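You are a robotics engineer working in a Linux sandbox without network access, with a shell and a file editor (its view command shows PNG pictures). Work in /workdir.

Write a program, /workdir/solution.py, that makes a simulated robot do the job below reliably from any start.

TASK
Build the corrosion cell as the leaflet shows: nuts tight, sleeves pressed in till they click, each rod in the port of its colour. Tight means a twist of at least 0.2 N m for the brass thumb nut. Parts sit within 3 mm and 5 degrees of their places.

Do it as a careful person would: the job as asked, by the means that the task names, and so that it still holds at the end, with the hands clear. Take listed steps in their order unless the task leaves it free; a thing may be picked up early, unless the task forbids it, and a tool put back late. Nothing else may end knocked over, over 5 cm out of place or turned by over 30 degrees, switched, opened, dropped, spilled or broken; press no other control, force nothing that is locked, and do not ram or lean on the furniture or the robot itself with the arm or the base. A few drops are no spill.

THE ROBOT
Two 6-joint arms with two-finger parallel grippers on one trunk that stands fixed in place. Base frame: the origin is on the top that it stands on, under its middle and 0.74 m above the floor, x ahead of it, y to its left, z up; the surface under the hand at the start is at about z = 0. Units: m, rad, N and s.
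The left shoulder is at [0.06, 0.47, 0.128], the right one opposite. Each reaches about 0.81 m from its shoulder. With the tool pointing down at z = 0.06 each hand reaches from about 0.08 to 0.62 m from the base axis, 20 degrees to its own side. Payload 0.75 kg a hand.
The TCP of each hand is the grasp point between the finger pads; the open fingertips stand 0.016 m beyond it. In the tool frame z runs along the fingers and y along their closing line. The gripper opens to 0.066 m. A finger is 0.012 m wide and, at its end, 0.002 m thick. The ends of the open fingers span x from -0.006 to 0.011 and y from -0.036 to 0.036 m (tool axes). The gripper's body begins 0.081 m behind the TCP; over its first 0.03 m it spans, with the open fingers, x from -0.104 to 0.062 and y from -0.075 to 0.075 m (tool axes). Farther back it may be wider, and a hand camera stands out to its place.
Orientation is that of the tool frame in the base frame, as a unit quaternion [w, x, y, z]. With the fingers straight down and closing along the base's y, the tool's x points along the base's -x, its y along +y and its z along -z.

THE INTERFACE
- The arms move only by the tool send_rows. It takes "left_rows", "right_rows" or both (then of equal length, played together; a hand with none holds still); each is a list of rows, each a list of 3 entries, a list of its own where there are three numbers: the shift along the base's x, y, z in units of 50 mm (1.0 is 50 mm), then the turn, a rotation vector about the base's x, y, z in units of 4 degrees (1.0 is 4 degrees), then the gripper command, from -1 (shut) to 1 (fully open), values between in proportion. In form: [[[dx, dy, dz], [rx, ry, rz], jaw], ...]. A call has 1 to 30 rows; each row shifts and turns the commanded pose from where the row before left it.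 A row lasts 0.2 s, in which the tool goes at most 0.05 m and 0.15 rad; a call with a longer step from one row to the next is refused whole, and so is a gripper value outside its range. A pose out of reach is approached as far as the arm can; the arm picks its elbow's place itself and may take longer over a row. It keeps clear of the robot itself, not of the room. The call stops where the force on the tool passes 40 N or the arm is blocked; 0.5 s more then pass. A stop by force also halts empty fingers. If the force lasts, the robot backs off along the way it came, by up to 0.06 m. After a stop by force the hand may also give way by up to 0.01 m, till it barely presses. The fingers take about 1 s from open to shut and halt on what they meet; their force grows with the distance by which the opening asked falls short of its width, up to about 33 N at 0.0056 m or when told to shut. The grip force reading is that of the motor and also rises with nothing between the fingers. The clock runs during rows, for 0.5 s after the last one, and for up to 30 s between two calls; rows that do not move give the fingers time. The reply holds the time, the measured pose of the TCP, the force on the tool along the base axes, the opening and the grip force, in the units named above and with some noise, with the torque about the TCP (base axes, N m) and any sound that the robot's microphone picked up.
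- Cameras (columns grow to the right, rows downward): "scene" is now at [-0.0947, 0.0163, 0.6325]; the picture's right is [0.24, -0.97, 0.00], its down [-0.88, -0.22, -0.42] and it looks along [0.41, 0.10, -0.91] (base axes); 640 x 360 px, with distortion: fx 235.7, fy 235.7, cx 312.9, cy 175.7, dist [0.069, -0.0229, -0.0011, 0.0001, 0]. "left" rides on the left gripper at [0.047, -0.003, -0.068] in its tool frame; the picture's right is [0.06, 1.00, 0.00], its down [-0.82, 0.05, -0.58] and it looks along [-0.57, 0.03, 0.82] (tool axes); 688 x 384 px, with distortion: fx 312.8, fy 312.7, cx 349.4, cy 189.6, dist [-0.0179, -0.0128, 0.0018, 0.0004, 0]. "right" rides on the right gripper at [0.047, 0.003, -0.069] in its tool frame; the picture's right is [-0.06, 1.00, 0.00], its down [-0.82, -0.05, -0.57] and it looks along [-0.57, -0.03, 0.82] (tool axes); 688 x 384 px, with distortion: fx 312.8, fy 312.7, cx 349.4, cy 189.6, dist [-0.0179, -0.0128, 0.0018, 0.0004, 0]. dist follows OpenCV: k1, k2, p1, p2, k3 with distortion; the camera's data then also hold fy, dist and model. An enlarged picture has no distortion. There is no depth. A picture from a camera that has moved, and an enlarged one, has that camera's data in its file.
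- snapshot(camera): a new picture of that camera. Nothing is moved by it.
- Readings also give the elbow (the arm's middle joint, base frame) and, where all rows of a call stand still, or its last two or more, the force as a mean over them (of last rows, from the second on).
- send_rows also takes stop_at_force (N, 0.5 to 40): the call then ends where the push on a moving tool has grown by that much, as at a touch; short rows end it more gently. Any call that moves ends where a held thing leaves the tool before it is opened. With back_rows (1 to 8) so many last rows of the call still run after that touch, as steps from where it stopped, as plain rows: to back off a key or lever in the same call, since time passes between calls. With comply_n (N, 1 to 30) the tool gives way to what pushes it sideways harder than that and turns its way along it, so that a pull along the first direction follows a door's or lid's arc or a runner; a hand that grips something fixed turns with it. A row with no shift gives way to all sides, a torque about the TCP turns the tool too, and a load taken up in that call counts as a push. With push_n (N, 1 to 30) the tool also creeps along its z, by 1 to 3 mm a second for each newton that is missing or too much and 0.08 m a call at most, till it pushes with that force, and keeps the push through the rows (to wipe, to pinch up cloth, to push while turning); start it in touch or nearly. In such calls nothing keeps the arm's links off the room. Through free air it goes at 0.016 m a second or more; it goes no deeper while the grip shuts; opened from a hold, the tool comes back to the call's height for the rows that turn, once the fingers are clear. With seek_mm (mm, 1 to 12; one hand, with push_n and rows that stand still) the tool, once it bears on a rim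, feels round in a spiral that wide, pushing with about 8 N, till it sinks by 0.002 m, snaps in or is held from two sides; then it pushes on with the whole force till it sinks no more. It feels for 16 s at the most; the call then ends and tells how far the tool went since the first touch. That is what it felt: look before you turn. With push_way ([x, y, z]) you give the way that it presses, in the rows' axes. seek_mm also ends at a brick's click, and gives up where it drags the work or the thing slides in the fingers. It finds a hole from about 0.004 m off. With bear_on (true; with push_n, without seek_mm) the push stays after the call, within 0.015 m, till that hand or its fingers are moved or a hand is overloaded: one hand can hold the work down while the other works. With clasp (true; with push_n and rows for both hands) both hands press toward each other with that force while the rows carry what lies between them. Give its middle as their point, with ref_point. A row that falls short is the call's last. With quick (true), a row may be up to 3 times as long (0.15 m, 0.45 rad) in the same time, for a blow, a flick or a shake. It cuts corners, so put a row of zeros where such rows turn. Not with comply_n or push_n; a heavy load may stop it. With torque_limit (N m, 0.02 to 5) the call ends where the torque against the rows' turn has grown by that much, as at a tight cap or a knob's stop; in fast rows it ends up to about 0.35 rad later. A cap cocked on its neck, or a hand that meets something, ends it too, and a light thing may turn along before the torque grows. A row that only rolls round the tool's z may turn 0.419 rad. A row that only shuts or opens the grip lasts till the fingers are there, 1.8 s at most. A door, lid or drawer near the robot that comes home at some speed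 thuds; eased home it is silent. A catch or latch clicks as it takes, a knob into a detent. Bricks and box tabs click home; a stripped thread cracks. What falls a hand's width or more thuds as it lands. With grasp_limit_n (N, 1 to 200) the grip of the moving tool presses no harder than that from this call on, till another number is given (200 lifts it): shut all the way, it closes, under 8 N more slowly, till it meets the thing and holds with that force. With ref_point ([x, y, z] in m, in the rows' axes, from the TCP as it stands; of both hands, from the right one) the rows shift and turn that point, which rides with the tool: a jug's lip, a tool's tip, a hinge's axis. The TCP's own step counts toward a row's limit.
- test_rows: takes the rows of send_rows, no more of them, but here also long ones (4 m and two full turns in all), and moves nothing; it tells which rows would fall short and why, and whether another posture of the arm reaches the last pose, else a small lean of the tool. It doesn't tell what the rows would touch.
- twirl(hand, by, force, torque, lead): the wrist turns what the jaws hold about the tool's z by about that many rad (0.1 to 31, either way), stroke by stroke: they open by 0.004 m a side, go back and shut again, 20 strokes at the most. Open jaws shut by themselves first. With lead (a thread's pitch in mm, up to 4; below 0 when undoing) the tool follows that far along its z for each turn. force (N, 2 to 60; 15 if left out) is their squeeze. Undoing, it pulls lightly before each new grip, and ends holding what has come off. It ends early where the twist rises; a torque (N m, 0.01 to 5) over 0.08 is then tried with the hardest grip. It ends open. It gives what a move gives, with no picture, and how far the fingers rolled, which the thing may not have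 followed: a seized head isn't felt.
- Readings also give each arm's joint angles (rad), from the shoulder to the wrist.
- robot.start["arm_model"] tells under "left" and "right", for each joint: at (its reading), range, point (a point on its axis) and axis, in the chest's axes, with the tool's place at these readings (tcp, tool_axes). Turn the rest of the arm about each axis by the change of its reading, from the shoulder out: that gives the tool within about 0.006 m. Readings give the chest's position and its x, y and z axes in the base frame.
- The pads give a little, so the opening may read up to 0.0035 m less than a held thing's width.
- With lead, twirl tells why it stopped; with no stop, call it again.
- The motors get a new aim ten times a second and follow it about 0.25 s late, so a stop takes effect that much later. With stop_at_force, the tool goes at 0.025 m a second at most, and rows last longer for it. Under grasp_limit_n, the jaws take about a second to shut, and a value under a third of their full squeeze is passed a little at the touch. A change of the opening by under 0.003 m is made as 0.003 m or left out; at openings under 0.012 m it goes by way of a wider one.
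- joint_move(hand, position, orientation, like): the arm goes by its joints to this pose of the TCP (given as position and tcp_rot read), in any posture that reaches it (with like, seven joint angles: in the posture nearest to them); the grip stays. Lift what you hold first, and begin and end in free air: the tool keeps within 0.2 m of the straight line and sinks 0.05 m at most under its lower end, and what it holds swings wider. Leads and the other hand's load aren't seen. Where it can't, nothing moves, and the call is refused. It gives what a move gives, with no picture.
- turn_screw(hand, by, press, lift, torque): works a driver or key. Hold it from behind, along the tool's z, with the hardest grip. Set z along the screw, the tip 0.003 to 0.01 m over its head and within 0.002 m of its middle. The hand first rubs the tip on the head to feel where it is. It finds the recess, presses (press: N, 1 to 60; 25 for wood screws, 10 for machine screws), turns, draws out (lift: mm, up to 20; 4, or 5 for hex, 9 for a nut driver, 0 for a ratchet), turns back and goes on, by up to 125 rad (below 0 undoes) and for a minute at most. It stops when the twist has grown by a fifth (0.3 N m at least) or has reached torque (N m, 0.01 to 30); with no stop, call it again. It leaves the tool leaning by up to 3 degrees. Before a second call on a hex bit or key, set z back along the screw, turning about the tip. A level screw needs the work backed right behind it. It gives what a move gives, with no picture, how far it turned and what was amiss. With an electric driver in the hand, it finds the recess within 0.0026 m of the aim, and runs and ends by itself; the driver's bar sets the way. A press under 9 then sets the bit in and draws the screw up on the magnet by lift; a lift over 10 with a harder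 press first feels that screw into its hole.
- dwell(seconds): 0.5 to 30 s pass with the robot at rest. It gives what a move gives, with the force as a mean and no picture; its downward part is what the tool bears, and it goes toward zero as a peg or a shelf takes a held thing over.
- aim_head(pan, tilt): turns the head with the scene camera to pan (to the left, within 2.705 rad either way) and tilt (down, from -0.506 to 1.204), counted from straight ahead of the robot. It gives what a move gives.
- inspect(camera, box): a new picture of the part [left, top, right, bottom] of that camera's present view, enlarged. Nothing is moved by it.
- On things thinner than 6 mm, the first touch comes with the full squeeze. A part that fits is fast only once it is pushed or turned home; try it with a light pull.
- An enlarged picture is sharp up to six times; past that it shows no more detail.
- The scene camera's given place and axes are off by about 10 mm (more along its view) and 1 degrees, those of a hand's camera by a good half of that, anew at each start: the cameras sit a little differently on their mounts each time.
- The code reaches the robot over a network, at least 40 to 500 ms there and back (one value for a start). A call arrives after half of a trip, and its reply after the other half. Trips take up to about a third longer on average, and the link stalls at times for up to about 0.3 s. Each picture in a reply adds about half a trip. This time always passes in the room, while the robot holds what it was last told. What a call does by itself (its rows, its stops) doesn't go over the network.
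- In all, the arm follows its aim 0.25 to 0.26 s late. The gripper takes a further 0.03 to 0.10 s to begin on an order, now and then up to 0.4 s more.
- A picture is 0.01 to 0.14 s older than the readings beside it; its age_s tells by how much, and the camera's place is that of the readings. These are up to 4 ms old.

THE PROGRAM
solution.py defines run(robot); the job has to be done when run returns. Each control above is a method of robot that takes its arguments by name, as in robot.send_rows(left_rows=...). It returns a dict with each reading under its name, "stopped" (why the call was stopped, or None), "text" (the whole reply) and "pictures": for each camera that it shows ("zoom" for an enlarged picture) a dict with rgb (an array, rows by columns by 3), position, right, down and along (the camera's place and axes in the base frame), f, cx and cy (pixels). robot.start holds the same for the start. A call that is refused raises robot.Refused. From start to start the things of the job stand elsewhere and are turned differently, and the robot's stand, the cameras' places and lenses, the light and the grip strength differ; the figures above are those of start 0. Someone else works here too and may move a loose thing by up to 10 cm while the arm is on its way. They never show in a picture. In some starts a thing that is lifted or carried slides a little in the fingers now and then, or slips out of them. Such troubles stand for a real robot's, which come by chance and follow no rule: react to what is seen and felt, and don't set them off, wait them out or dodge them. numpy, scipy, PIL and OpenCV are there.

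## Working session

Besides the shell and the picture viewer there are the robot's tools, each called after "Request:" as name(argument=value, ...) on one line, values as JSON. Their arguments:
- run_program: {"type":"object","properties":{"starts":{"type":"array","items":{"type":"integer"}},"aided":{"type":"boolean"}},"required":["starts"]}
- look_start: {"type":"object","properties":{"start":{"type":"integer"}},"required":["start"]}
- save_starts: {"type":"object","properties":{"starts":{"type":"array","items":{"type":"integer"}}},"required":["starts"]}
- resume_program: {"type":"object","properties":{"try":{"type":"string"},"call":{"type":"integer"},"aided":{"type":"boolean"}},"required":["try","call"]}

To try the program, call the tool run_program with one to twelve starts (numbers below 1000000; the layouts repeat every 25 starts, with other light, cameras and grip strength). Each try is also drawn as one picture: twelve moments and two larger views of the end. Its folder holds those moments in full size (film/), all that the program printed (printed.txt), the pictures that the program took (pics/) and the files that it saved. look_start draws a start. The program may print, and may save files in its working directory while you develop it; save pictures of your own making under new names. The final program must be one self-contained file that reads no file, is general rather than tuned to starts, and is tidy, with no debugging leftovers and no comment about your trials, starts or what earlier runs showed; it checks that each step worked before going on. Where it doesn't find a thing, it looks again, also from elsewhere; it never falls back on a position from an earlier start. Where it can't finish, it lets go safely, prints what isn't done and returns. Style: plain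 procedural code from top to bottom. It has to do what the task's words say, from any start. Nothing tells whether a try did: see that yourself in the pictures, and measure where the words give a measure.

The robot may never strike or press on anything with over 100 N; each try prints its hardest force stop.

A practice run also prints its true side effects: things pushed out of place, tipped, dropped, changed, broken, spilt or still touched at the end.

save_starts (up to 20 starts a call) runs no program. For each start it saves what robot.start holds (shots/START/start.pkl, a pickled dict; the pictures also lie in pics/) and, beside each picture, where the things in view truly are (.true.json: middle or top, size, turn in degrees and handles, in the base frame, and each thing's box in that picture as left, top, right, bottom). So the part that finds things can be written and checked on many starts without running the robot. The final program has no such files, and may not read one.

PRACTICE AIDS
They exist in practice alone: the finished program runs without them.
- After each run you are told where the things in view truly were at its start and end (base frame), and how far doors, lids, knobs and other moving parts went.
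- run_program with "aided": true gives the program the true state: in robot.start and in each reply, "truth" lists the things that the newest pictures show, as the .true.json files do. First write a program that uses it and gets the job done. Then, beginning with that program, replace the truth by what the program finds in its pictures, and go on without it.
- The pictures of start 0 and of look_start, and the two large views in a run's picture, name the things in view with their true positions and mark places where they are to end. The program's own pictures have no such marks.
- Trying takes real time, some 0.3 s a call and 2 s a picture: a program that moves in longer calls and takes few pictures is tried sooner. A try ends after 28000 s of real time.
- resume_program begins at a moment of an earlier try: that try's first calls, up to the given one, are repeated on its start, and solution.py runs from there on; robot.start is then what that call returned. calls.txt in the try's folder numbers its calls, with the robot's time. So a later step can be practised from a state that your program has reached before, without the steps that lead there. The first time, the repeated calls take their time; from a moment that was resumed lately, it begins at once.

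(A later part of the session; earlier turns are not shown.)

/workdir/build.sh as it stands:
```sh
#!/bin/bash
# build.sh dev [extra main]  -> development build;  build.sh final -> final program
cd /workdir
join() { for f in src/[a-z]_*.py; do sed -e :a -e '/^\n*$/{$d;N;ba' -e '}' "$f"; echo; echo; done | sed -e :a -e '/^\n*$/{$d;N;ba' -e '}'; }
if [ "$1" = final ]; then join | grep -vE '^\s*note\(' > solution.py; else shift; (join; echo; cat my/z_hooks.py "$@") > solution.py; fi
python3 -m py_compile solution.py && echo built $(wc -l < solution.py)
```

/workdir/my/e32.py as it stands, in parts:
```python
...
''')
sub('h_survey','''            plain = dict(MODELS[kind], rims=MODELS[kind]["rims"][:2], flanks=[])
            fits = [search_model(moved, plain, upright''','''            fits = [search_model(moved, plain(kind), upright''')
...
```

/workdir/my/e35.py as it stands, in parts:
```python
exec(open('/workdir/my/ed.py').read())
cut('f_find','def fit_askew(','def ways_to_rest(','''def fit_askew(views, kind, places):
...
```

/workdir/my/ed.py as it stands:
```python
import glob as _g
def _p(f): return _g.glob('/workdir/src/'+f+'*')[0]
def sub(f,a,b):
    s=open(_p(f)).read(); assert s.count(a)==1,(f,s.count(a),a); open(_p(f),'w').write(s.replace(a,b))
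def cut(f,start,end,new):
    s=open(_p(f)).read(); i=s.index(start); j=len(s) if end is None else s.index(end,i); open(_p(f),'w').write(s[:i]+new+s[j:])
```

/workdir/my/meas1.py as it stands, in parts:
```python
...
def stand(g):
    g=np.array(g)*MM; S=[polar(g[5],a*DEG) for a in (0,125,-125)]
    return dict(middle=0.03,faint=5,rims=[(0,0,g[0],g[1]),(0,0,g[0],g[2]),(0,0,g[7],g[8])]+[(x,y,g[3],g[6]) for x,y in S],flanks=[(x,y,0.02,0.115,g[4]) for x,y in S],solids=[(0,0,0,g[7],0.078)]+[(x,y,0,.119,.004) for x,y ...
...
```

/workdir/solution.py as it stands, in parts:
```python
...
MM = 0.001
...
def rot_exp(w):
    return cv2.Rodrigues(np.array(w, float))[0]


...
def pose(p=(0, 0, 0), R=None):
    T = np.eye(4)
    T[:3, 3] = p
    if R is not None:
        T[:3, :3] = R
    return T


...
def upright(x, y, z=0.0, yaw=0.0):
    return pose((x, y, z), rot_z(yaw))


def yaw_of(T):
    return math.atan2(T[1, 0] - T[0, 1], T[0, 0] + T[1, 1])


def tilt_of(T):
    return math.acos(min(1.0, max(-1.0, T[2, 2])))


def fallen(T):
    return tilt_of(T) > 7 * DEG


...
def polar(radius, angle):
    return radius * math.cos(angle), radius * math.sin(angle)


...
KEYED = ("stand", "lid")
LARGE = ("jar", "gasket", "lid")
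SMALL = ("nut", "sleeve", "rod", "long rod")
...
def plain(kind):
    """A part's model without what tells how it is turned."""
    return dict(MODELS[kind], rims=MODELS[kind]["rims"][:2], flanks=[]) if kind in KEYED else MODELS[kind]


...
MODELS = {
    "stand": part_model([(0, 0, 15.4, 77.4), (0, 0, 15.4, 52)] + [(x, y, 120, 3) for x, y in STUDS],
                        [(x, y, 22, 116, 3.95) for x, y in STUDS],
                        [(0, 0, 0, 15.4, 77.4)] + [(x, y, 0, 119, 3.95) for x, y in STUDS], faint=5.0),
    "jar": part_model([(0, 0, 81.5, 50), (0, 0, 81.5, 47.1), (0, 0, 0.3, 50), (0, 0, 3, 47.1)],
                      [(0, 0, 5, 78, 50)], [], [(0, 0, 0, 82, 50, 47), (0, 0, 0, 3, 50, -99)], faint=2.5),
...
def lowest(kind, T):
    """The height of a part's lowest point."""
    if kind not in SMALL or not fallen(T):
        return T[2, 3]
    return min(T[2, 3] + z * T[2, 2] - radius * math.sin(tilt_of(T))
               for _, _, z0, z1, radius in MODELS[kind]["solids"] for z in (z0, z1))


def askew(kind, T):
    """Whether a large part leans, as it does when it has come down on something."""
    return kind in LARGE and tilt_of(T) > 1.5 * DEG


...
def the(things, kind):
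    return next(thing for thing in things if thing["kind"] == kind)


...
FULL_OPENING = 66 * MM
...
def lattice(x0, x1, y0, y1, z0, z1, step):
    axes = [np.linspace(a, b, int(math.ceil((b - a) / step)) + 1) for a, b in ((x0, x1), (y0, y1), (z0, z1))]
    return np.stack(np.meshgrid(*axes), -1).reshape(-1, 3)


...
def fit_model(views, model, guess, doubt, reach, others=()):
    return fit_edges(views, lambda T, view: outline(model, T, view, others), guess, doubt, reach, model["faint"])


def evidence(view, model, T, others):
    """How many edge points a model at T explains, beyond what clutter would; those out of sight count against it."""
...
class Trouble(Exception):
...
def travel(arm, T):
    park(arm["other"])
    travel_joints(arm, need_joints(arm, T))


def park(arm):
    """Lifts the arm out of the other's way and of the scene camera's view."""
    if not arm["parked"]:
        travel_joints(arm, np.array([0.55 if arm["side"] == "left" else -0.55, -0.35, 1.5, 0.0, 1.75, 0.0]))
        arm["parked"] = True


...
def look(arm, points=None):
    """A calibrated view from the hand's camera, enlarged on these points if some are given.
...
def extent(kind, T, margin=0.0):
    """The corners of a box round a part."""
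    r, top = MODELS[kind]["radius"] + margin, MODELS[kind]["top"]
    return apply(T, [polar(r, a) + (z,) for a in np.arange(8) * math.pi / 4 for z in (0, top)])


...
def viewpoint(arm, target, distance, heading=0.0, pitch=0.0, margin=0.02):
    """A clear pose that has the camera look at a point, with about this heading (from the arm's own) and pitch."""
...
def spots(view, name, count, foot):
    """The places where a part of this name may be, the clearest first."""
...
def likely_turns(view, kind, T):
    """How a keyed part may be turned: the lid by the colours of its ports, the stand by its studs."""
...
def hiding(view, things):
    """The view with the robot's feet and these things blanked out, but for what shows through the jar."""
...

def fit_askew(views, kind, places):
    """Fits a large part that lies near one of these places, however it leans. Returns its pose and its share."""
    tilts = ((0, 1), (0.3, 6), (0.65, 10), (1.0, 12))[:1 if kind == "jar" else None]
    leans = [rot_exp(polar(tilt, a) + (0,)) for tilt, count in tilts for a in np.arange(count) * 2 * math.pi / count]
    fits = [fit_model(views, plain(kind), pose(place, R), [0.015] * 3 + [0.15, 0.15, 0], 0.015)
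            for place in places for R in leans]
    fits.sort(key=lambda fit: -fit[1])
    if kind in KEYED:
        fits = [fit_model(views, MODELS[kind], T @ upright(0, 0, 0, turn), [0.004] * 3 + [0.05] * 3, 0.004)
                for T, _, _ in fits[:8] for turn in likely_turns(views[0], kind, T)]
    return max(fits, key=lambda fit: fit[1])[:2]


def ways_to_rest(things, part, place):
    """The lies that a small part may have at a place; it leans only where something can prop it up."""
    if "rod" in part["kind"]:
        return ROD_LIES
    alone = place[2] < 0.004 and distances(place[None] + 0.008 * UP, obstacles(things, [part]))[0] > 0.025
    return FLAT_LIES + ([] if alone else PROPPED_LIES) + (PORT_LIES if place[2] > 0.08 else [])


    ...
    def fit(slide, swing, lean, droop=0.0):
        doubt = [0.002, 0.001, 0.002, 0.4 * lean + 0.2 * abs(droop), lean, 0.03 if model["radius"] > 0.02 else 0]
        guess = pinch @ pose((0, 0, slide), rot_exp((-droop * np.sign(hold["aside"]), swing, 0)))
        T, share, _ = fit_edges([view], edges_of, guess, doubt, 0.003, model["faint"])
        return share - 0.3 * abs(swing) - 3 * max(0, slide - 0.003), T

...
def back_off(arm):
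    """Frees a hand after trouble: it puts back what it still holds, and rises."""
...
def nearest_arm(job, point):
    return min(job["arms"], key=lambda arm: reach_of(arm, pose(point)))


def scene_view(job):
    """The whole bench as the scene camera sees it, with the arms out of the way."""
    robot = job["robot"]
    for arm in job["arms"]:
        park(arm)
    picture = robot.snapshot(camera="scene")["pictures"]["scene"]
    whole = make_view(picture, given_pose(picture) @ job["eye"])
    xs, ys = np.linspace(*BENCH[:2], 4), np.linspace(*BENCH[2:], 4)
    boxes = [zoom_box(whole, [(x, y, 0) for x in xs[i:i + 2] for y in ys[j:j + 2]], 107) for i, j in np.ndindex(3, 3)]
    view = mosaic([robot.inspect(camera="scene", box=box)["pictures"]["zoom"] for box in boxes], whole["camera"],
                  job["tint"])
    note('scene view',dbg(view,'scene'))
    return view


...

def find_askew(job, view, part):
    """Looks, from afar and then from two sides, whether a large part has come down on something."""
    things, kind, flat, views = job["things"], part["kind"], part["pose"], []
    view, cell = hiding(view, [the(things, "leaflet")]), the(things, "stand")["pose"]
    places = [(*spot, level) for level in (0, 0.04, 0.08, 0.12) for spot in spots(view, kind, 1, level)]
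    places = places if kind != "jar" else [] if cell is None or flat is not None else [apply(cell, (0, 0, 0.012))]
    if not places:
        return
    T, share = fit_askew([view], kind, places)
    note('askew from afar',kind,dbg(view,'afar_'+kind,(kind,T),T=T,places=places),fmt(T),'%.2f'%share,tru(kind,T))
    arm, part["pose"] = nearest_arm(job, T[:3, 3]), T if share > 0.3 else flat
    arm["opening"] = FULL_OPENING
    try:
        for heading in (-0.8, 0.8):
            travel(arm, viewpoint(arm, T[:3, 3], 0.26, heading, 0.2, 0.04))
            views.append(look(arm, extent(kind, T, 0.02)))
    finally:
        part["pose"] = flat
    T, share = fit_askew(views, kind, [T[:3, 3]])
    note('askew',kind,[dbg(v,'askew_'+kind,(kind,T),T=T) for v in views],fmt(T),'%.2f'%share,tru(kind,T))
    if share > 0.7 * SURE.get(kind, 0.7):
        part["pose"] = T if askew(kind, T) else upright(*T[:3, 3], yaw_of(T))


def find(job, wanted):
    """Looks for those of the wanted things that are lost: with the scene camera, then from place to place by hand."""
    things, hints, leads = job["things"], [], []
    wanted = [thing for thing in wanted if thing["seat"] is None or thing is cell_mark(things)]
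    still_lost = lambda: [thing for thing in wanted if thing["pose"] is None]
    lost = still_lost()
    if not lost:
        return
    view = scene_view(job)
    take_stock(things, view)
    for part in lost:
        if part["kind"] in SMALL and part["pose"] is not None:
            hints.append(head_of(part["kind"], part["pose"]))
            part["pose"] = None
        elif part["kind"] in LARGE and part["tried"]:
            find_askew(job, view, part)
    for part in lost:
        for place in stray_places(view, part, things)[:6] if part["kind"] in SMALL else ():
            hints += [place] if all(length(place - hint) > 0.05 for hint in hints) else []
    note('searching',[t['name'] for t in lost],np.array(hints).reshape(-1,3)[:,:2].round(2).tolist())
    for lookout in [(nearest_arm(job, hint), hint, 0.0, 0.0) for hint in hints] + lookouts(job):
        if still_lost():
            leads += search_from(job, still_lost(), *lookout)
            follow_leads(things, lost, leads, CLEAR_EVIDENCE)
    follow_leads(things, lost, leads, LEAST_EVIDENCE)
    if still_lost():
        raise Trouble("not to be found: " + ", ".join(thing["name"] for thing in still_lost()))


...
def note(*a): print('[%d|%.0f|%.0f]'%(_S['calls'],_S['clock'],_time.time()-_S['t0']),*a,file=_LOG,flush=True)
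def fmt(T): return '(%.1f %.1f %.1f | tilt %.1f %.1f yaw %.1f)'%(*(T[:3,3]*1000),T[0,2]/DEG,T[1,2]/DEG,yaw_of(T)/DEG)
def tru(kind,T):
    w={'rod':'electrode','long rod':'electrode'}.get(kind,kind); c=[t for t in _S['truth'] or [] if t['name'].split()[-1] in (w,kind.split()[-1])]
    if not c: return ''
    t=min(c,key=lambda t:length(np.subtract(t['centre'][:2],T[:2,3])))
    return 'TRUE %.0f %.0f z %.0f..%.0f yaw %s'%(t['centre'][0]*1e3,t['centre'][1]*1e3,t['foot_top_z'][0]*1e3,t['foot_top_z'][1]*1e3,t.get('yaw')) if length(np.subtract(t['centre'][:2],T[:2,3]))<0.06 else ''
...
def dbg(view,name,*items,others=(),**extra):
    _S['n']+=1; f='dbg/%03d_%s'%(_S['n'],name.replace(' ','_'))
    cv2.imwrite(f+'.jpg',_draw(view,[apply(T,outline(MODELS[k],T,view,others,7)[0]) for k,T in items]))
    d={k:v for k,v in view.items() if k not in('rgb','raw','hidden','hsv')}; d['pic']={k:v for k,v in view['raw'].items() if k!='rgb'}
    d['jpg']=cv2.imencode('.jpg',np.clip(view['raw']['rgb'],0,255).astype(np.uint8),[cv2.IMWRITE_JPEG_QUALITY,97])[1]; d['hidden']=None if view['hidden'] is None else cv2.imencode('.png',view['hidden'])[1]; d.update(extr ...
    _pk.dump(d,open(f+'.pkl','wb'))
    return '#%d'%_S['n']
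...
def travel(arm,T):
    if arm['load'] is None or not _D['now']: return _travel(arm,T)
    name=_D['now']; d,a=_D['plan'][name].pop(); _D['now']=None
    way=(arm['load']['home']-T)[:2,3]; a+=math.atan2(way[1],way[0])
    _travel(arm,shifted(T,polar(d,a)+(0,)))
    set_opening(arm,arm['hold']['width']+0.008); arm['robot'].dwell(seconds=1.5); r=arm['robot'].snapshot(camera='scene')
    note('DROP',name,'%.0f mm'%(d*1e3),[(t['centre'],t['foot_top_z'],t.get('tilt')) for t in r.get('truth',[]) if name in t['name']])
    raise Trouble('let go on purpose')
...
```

```bash
cd /workdir; cat > my/e36.py <<'EOF'
exec(open('/workdir/my/ed.py').read())
cut('f_find','def fit_askew(','def ways_to_rest(','''def askew_places(view, kind, cell):
    """Where to start looking for a large part that may lie on something; the jar does not show on the stand."""
    if kind != "jar":
        return [(*spot, level) for level in (0, 0.04, 0.08, 0.12) for spot in spots(view, kind, 1, level)]
    middles = spots(view, kind, 3, 0.0) + ([] if cell is None else [cell[:2, 3]])
    return [(*middle, 0.01) + step for middle in middles for step in lattice(-1, 1, -1, 1, 0, 0, 1) * 0.016]


def fit_askew(views, kind, places):
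    """The pose of a large part that lies near one of these places, however it leans; None if it is not seen."""
    model, tilts = MODELS[kind], ((0, 1), (0.25, 6), (0.6, 10), (0.95, 12), (1.25, 14))[:2 if kind == "jar" else None]
    leans = [rot_exp(polar(tilt, a) + (0,)) for tilt, count in tilts for a in np.arange(count) * 2 * math.pi / count]
    fits = [fit_model(views, plain(kind), pose(place, R), [0.015] * 3 + [0.15, 0.15, 0], 0.015)
            for place in places for R in leans]
    fits = sorted(fits, key=lambda fit: -fit[1])[:40]
    if kind in KEYED:
        fits = [fit_model(views, model, T @ upright(0, 0, 0, turn), [0.008] * 3 + [0.1] * 3, 0.008)
                for T, _, _ in fits for turn in likely_turns(views[0], kind, T)]
    weights = [np.mean([evidence(view, model, T, ()) for view in views]) for T, _, _ in fits]
    note('  askew fits',sorted(np.round(weights).tolist())[-4:])
    return fits[int(np.argmax(weights))][0] if max(weights, default=-99) > (-40 if kind == "jar" else 30) else None


''')
cut('h_survey','def find_askew(','def find(job','''def find_askew(job, view, part):
    """Looks whether a large part has come down on something. Only the lid's pose is clear from a single view."""
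    things, kind, views = job["things"], part["kind"], []
    view = hiding(view, [the(things, "leaflet")])
    T = fit_askew([view], kind, askew_places(view, kind, the(things, "stand")["pose"]))
    note('askew from afar',kind,dbg(view,'afar_'+kind,(kind,T),T=T),fmt(T),tru(kind,T)) if T is not None else 0
    if T is not None and kind != "lid":
        arm, part["pose"] = nearest_arm(job, T[:3, 3]), T
        arm["opening"] = FULL_OPENING
        for heading in (-0.8, 0.8):
            travel(arm, viewpoint(arm, T[:3, 3], 0.26, heading, 0.2, 0.04))
            views.append(look(arm, extent(kind, T, 0.02)))
        part["pose"], T = None, fit_askew(views, kind, [T[:3, 3]])
        note('askew',kind,[dbg(v,'askew_'+kind,(kind,T),T=T) for v in views],fmt(T),tru(kind,T)) if T is not None else 0
    if T is not None and lowest(kind, T) > -5 * MM:
        part["pose"] = T if askew(kind, T) else upright(*T[:3, 3], yaw_of(T))


''')
sub('h_survey','''        elif part["kind"] in LARGE and part["tried"]:
''','''        elif part["kind"] in LARGE and len(part["tried"]) > (0 if part["pose"] is None else 1):
''')
sub('b_parts','''    if kind not in SMALL or not fallen(T):
        return T[2, 3]
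''','''    if kind in LARGE:
        return T[2, 3] - MODELS[kind]["radius"] * math.sin(tilt_of(T))
    if not fallen(T):
        return T[2, 3]
''')
sub('z_main','''    for arm in job["arms"]:
        if arm["load"] is not None:
            back_off(arm)
        park(arm)
''','''    for arm in job["arms"]:
        back_off(arm)
        park(arm)
''')
EOF
python3 my/e36.py; grep -n "lowest(" src/*.py | cut -c1-170; ./build.sh final; awk 'length>120' solution.py
```

```text
src/b_parts.py:96:def lowest(kind, T):
src/b_parts.py:119:    return raised(T, place[2] - lowest(kind, T))
src/f_find.py:292:    low = lowest(kind, T)
src/f_find.py:318:            afloat = np.clip(100 * (abs(LEVELS - lowest(kind, T)).min() - 2 * MM), 0, 0.4)
src/f_find.py:320:    note('  any way',[(round(e),round(s,2),round(tilt_of(T)/DEG),round(lowest(kind,T)*1e3)) for e,T,s in sorted(fits,key=lambda f:-f[0])[:5]])
src/g_handle.py:121:    floor = max(0.0, lowest(hold["kind"], T)) + 2 * MM
src/h_survey.py:98:    if T is not None and lowest(kind, T) > -5 * MM:
src/i_steps.py:149:    parts = [part for part in parts if lowest(part["kind"], part["pose"]) > 0.08] or parts
built 2538
```

```bash
cd /workdir && ls && cat build.sh && wc -l src/* solution.py && ls my/backup && cat my/y9.py && cat my/y8.py
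```

```text
__pycache__
build.sh
my
pics
runs
shots
solution.py
src
start0
#!/bin/bash
# build.sh dev [extra main]  -> development build;  build.sh final -> final program
cd /workdir
join() { for f in src/[a-z]_*.py; do sed -e :a -e '/^\n*$/{$d;N;ba' -e '}' "$f"; echo; echo; done | sed -e :a -e '/^\n*$/{$d;N;ba' -e '}'; }
if [ "$1" = final ]; then join | grep -vE '^\s*note\(' > solution.py; else shift; (join; echo; cat my/z_hooks.py "$@") > solution.py; fi
python3 -m py_compile solution.py && echo built $(wc -l < solution.py)
   168 src/a_geometry.py
   250 src/b_parts.py
   266 src/c_vision.py
   304 src/d_motion.py
   158 src/e_look.py
   321 src/f_find.py
   426 src/g_handle.py
   228 src/h_survey.py
   349 src/i_steps.py
   106 src/z_main.py
  2538 solution.py
  5114 total
src_032
src_033
src_033b
src_034
src_038
src_040
src_041
src_049
src_054
src_055e27
src_057
src_058
src_059
src_281502
# practice only: lets go of large parts near the stand on purpose, to exercise the recovery
_install,_travel=install,travel
_D={'plan':{},'now':None}
def install(arm,part,how,seat):
    _D['now']=part['kind'] if _D['plan'].get(part['kind']) else None
    try: _install(arm,part,how,seat)
    finally: _D['now']=None
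def travel(arm,T):
    if arm['load'] is None or not _D['now']: return _travel(arm,T)
    name=_D['now']; d,a=_D['plan'][name].pop(); _D['now']=None
    way=(arm['load']['home']-T)[:2,3]; a+=math.atan2(way[1],way[0])
    _travel(arm,shifted(T,polar(d,a)+(0,)))
    set_opening(arm,arm['hold']['width']+0.008); arm['robot'].dwell(seconds=1.5); r=arm['robot'].snapshot(camera='scene')
    note('DROP',name,'%.0f mm'%(d*1e3),[(t['centre'],t['foot_top_z'],t.get('tilt')) for t in r.get('truth',[]) if name in t['name']])
    raise Trouble('let go on purpose')
def install_all(job,name,places):
    if name=='nut': raise Trouble('end of the test')
    persist(job,install_next,name,[pose(np.array(places[0])*MM)],tries=3+len(_D['plan'][name]))
_run0=_run
def _run(robot):
    rng=np.random.default_rng(int(robot.start['pictures']['scene']['rgb'].astype(np.int64).sum())%100000)
    some=lambda n,far=3:[(float(rng.uniform(*[(0,.006),(.006,.03),(.03,.09)][rng.integers(far)])),float(rng.uniform(-.5,.5))) for _ in range(n)]
    _D['plan']={'jar':some(1,2) if rng.random()<0.4 else [],'gasket':some(2),'lid':some(2)}
    note('DROP PLAN',_D['plan']); _run0(robot)
def run(robot):
    robot=Wrap(robot)
    job=load_state('/workdir/runs/059_start258/states/153.pkl',robot)
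    try: install_all(job, "lid", [(0, 0, LID_SEAT)])
    except Trouble as t: print(t)
    persist(job,clear_the_hands)
```

```bash
cd /workdir && cp -r src my/backup/src_e36 && ./build.sh dev my/y9.py && cat my/lg.sh && cat my/z_hooks.py
```

```text
built 2671
#!/bin/bash
# lg.sh rundir from to [pattern]  -> compact log lines between two call numbers
awk -F'[][|]' -v a=${2:-0} -v b=${3:-99999} '/^\[/{c=$2} c>=a&&c<=b' /workdir/runs/$(cd /workdir/runs; ls -d $1 2>/dev/null || ls -d $1*)/log.txt | grep -v '  spot\|  placing\|span\|torque grew' | grep -E "${4:-.}" | sed -E 's/ TRUE/ T/g; s/\| tilt/|/g; s/^\[([0-9]+)\|[0-9]+\|[0-9]+\]/\1/; s/ was \([^)]*\)//; s/ +/ /g; s/yaw //g; s/-0\.0 /0 /g; s/ 0\.0 / 0 /g' | cut -c1-${W:-170}
# ---- development hooks (not part of the final program)
import os as _os, pickle as _pk, time as _time, traceback as _tb
np.set_printoptions(precision=2,suppress=True,linewidth=200)
_LOG=open('log.txt','w'); _os.makedirs('dbg',exist_ok=True); _os.makedirs('states',exist_ok=True)
_S={'calls':0,'clock':0,'n':0,'t0':_time.time(),'truth':None}
def note(*a): print('[%d|%.0f|%.0f]'%(_S['calls'],_S['clock'],_time.time()-_S['t0']),*a,file=_LOG,flush=True)
def fmt(T): return '(%.1f %.1f %.1f | tilt %.1f %.1f yaw %.1f)'%(*(T[:3,3]*1000),T[0,2]/DEG,T[1,2]/DEG,yaw_of(T)/DEG)
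def tru(kind,T):
    w={'rod':'electrode','long rod':'electrode'}.get(kind,kind); c=[t for t in _S['truth'] or [] if t['name'].split()[-1] in (w,kind.split()[-1])]
    if not c: return ''
    t=min(c,key=lambda t:length(np.subtract(t['centre'][:2],T[:2,3])))
    return 'TRUE %.0f %.0f z %.0f..%.0f yaw %s'%(t['centre'][0]*1e3,t['centre'][1]*1e3,t['foot_top_z'][0]*1e3,t['foot_top_z'][1]*1e3,t.get('yaw')) if length(np.subtract(t['centre'][:2],T[:2,3]))<0.06 else ''
class Wrap:
    def __init__(s,rb): s.rb=rb; s.start=rb.start; s.Refused=rb.Refused
    def __getattr__(s,name):
        def call(**k):
            r=getattr(s.rb,name)(**k); _S['calls']+=1; _S['clock']=r.get('clock',_S['clock'])
            if r.get('truth'): _S['truth']=r['truth']
            extra=[l for l in r['text'].split('\n') if not l.startswith(('clock','left_','right_','chest','head pan','left joints allow','right joints allow','taken')) and 'times; it has' not in l]
            if name not in('snapshot','inspect','joint_move') and (r['stopped'] or 'heard' in r['text'] or 'out of reach' in r['text'] or 'push_n' in k):
                h=k.get('hand') or ('left' if 'left_rows' in k else 'right')
                note('   >',name,'F',r.get(h+'_ft_force'),'w',r.get(h+'_gripper_width'),'|',' / '.join(extra)[:420])
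            return r
        return call
def _draw(view,P):
    im=np.ascontiguousarray((255*(np.clip(view['rgb'][:,:,::-1],0,255)/255)**0.8).astype(np.uint8))
    for k,pts in enumerate(P):
        for u in project(view,pts):
            if abs(u).max()<3000: cv2.circle(im,tuple(int(v) for v in u*8),7,[(255,0,255),(0,255,255),(255,255,0)][k%3],-1,cv2.LINE_AA,3)
    return im
def dbg(view,name,*items,others=(),**extra):
    _S['n']+=1; f='dbg/%03d_%s'%(_S['n'],name.replace(' ','_'))
    cv2.imwrite(f+'.jpg',_draw(view,[apply(T,outline(MODELS[k],T,view,others,7)[0]) for k,T in items]))
    d={k:v for k,v in view.items() if k not in('rgb','raw','hidden','hsv')}; d['pic']={k:v for k,v in view['raw'].items() if k!='rgb'}
    d['jpg']=cv2.imencode('.jpg',np.clip(view['raw']['rgb'],0,255).astype(np.uint8),[cv2.IMWRITE_JPEG_QUALITY,97])[1]; d['hidden']=None if view['hidden'] is None else cv2.imencode('.png',view['hidden'])[1]; d.update(extra,others=others)
    _pk.dump(d,open(f+'.pkl','wb'))
    return '#%d'%_S['n']
_make_view=make_view
def make_view(picture,camera,tint=None):
    v=_make_view(picture,camera,tint); v["raw"]=picture; v["tint"]=tint; return v
def checkpoint(job):
    rb=job['robot']
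    for o in [job]+job['arms']: o['robot']=None
    _pk.dump(dict(job=job,calls=_S['calls'],pictures={k:dict(p,rgb=p['rgb'][:,:,:1]*0) for k,p in rb.start['pictures'].items()}),open('states/%d.pkl'%_S['calls'],'wb'))
    for o in [job]+job['arms']: o['robot']=rb
    return ''
def trouble_picture(job):
    return _tb.format_exc().strip().split('\n')[-3].strip()[-60:]
def load_state(path,robot):
    pass
    d=_pk.load(open(path,'rb')); _S['calls']=d['calls']; robot.start=dict(robot.start,pictures=d['pictures']); job=d['job']
    for o in [job]+job['arms']: o['robot']=robot
    for t in job['things']: t['tried']=[(*x,0.0)[:3] for x in t.get('tried',[])]
    for a in job['arms']: a.setdefault('slim',0.0); a.setdefault('given',CAMERA_MOUNT[a['side']]); a.setdefault('tint',np.ones(3))
    job.setdefault('tint',np.ones(3))
    return job
_run=run
def run(robot):
    try: _run(Wrap(robot))
    finally: note('END','rss %.0f MB cpu %.0f'%(_res.getrusage(0).ru_maxrss/1e3,_time.process_time())); print('calls',_S['calls'],'clock %.0f'%_S['clock'],'real %.0f'%(_time.time()-_S['t0']))
import resource as _res
_end=note
```

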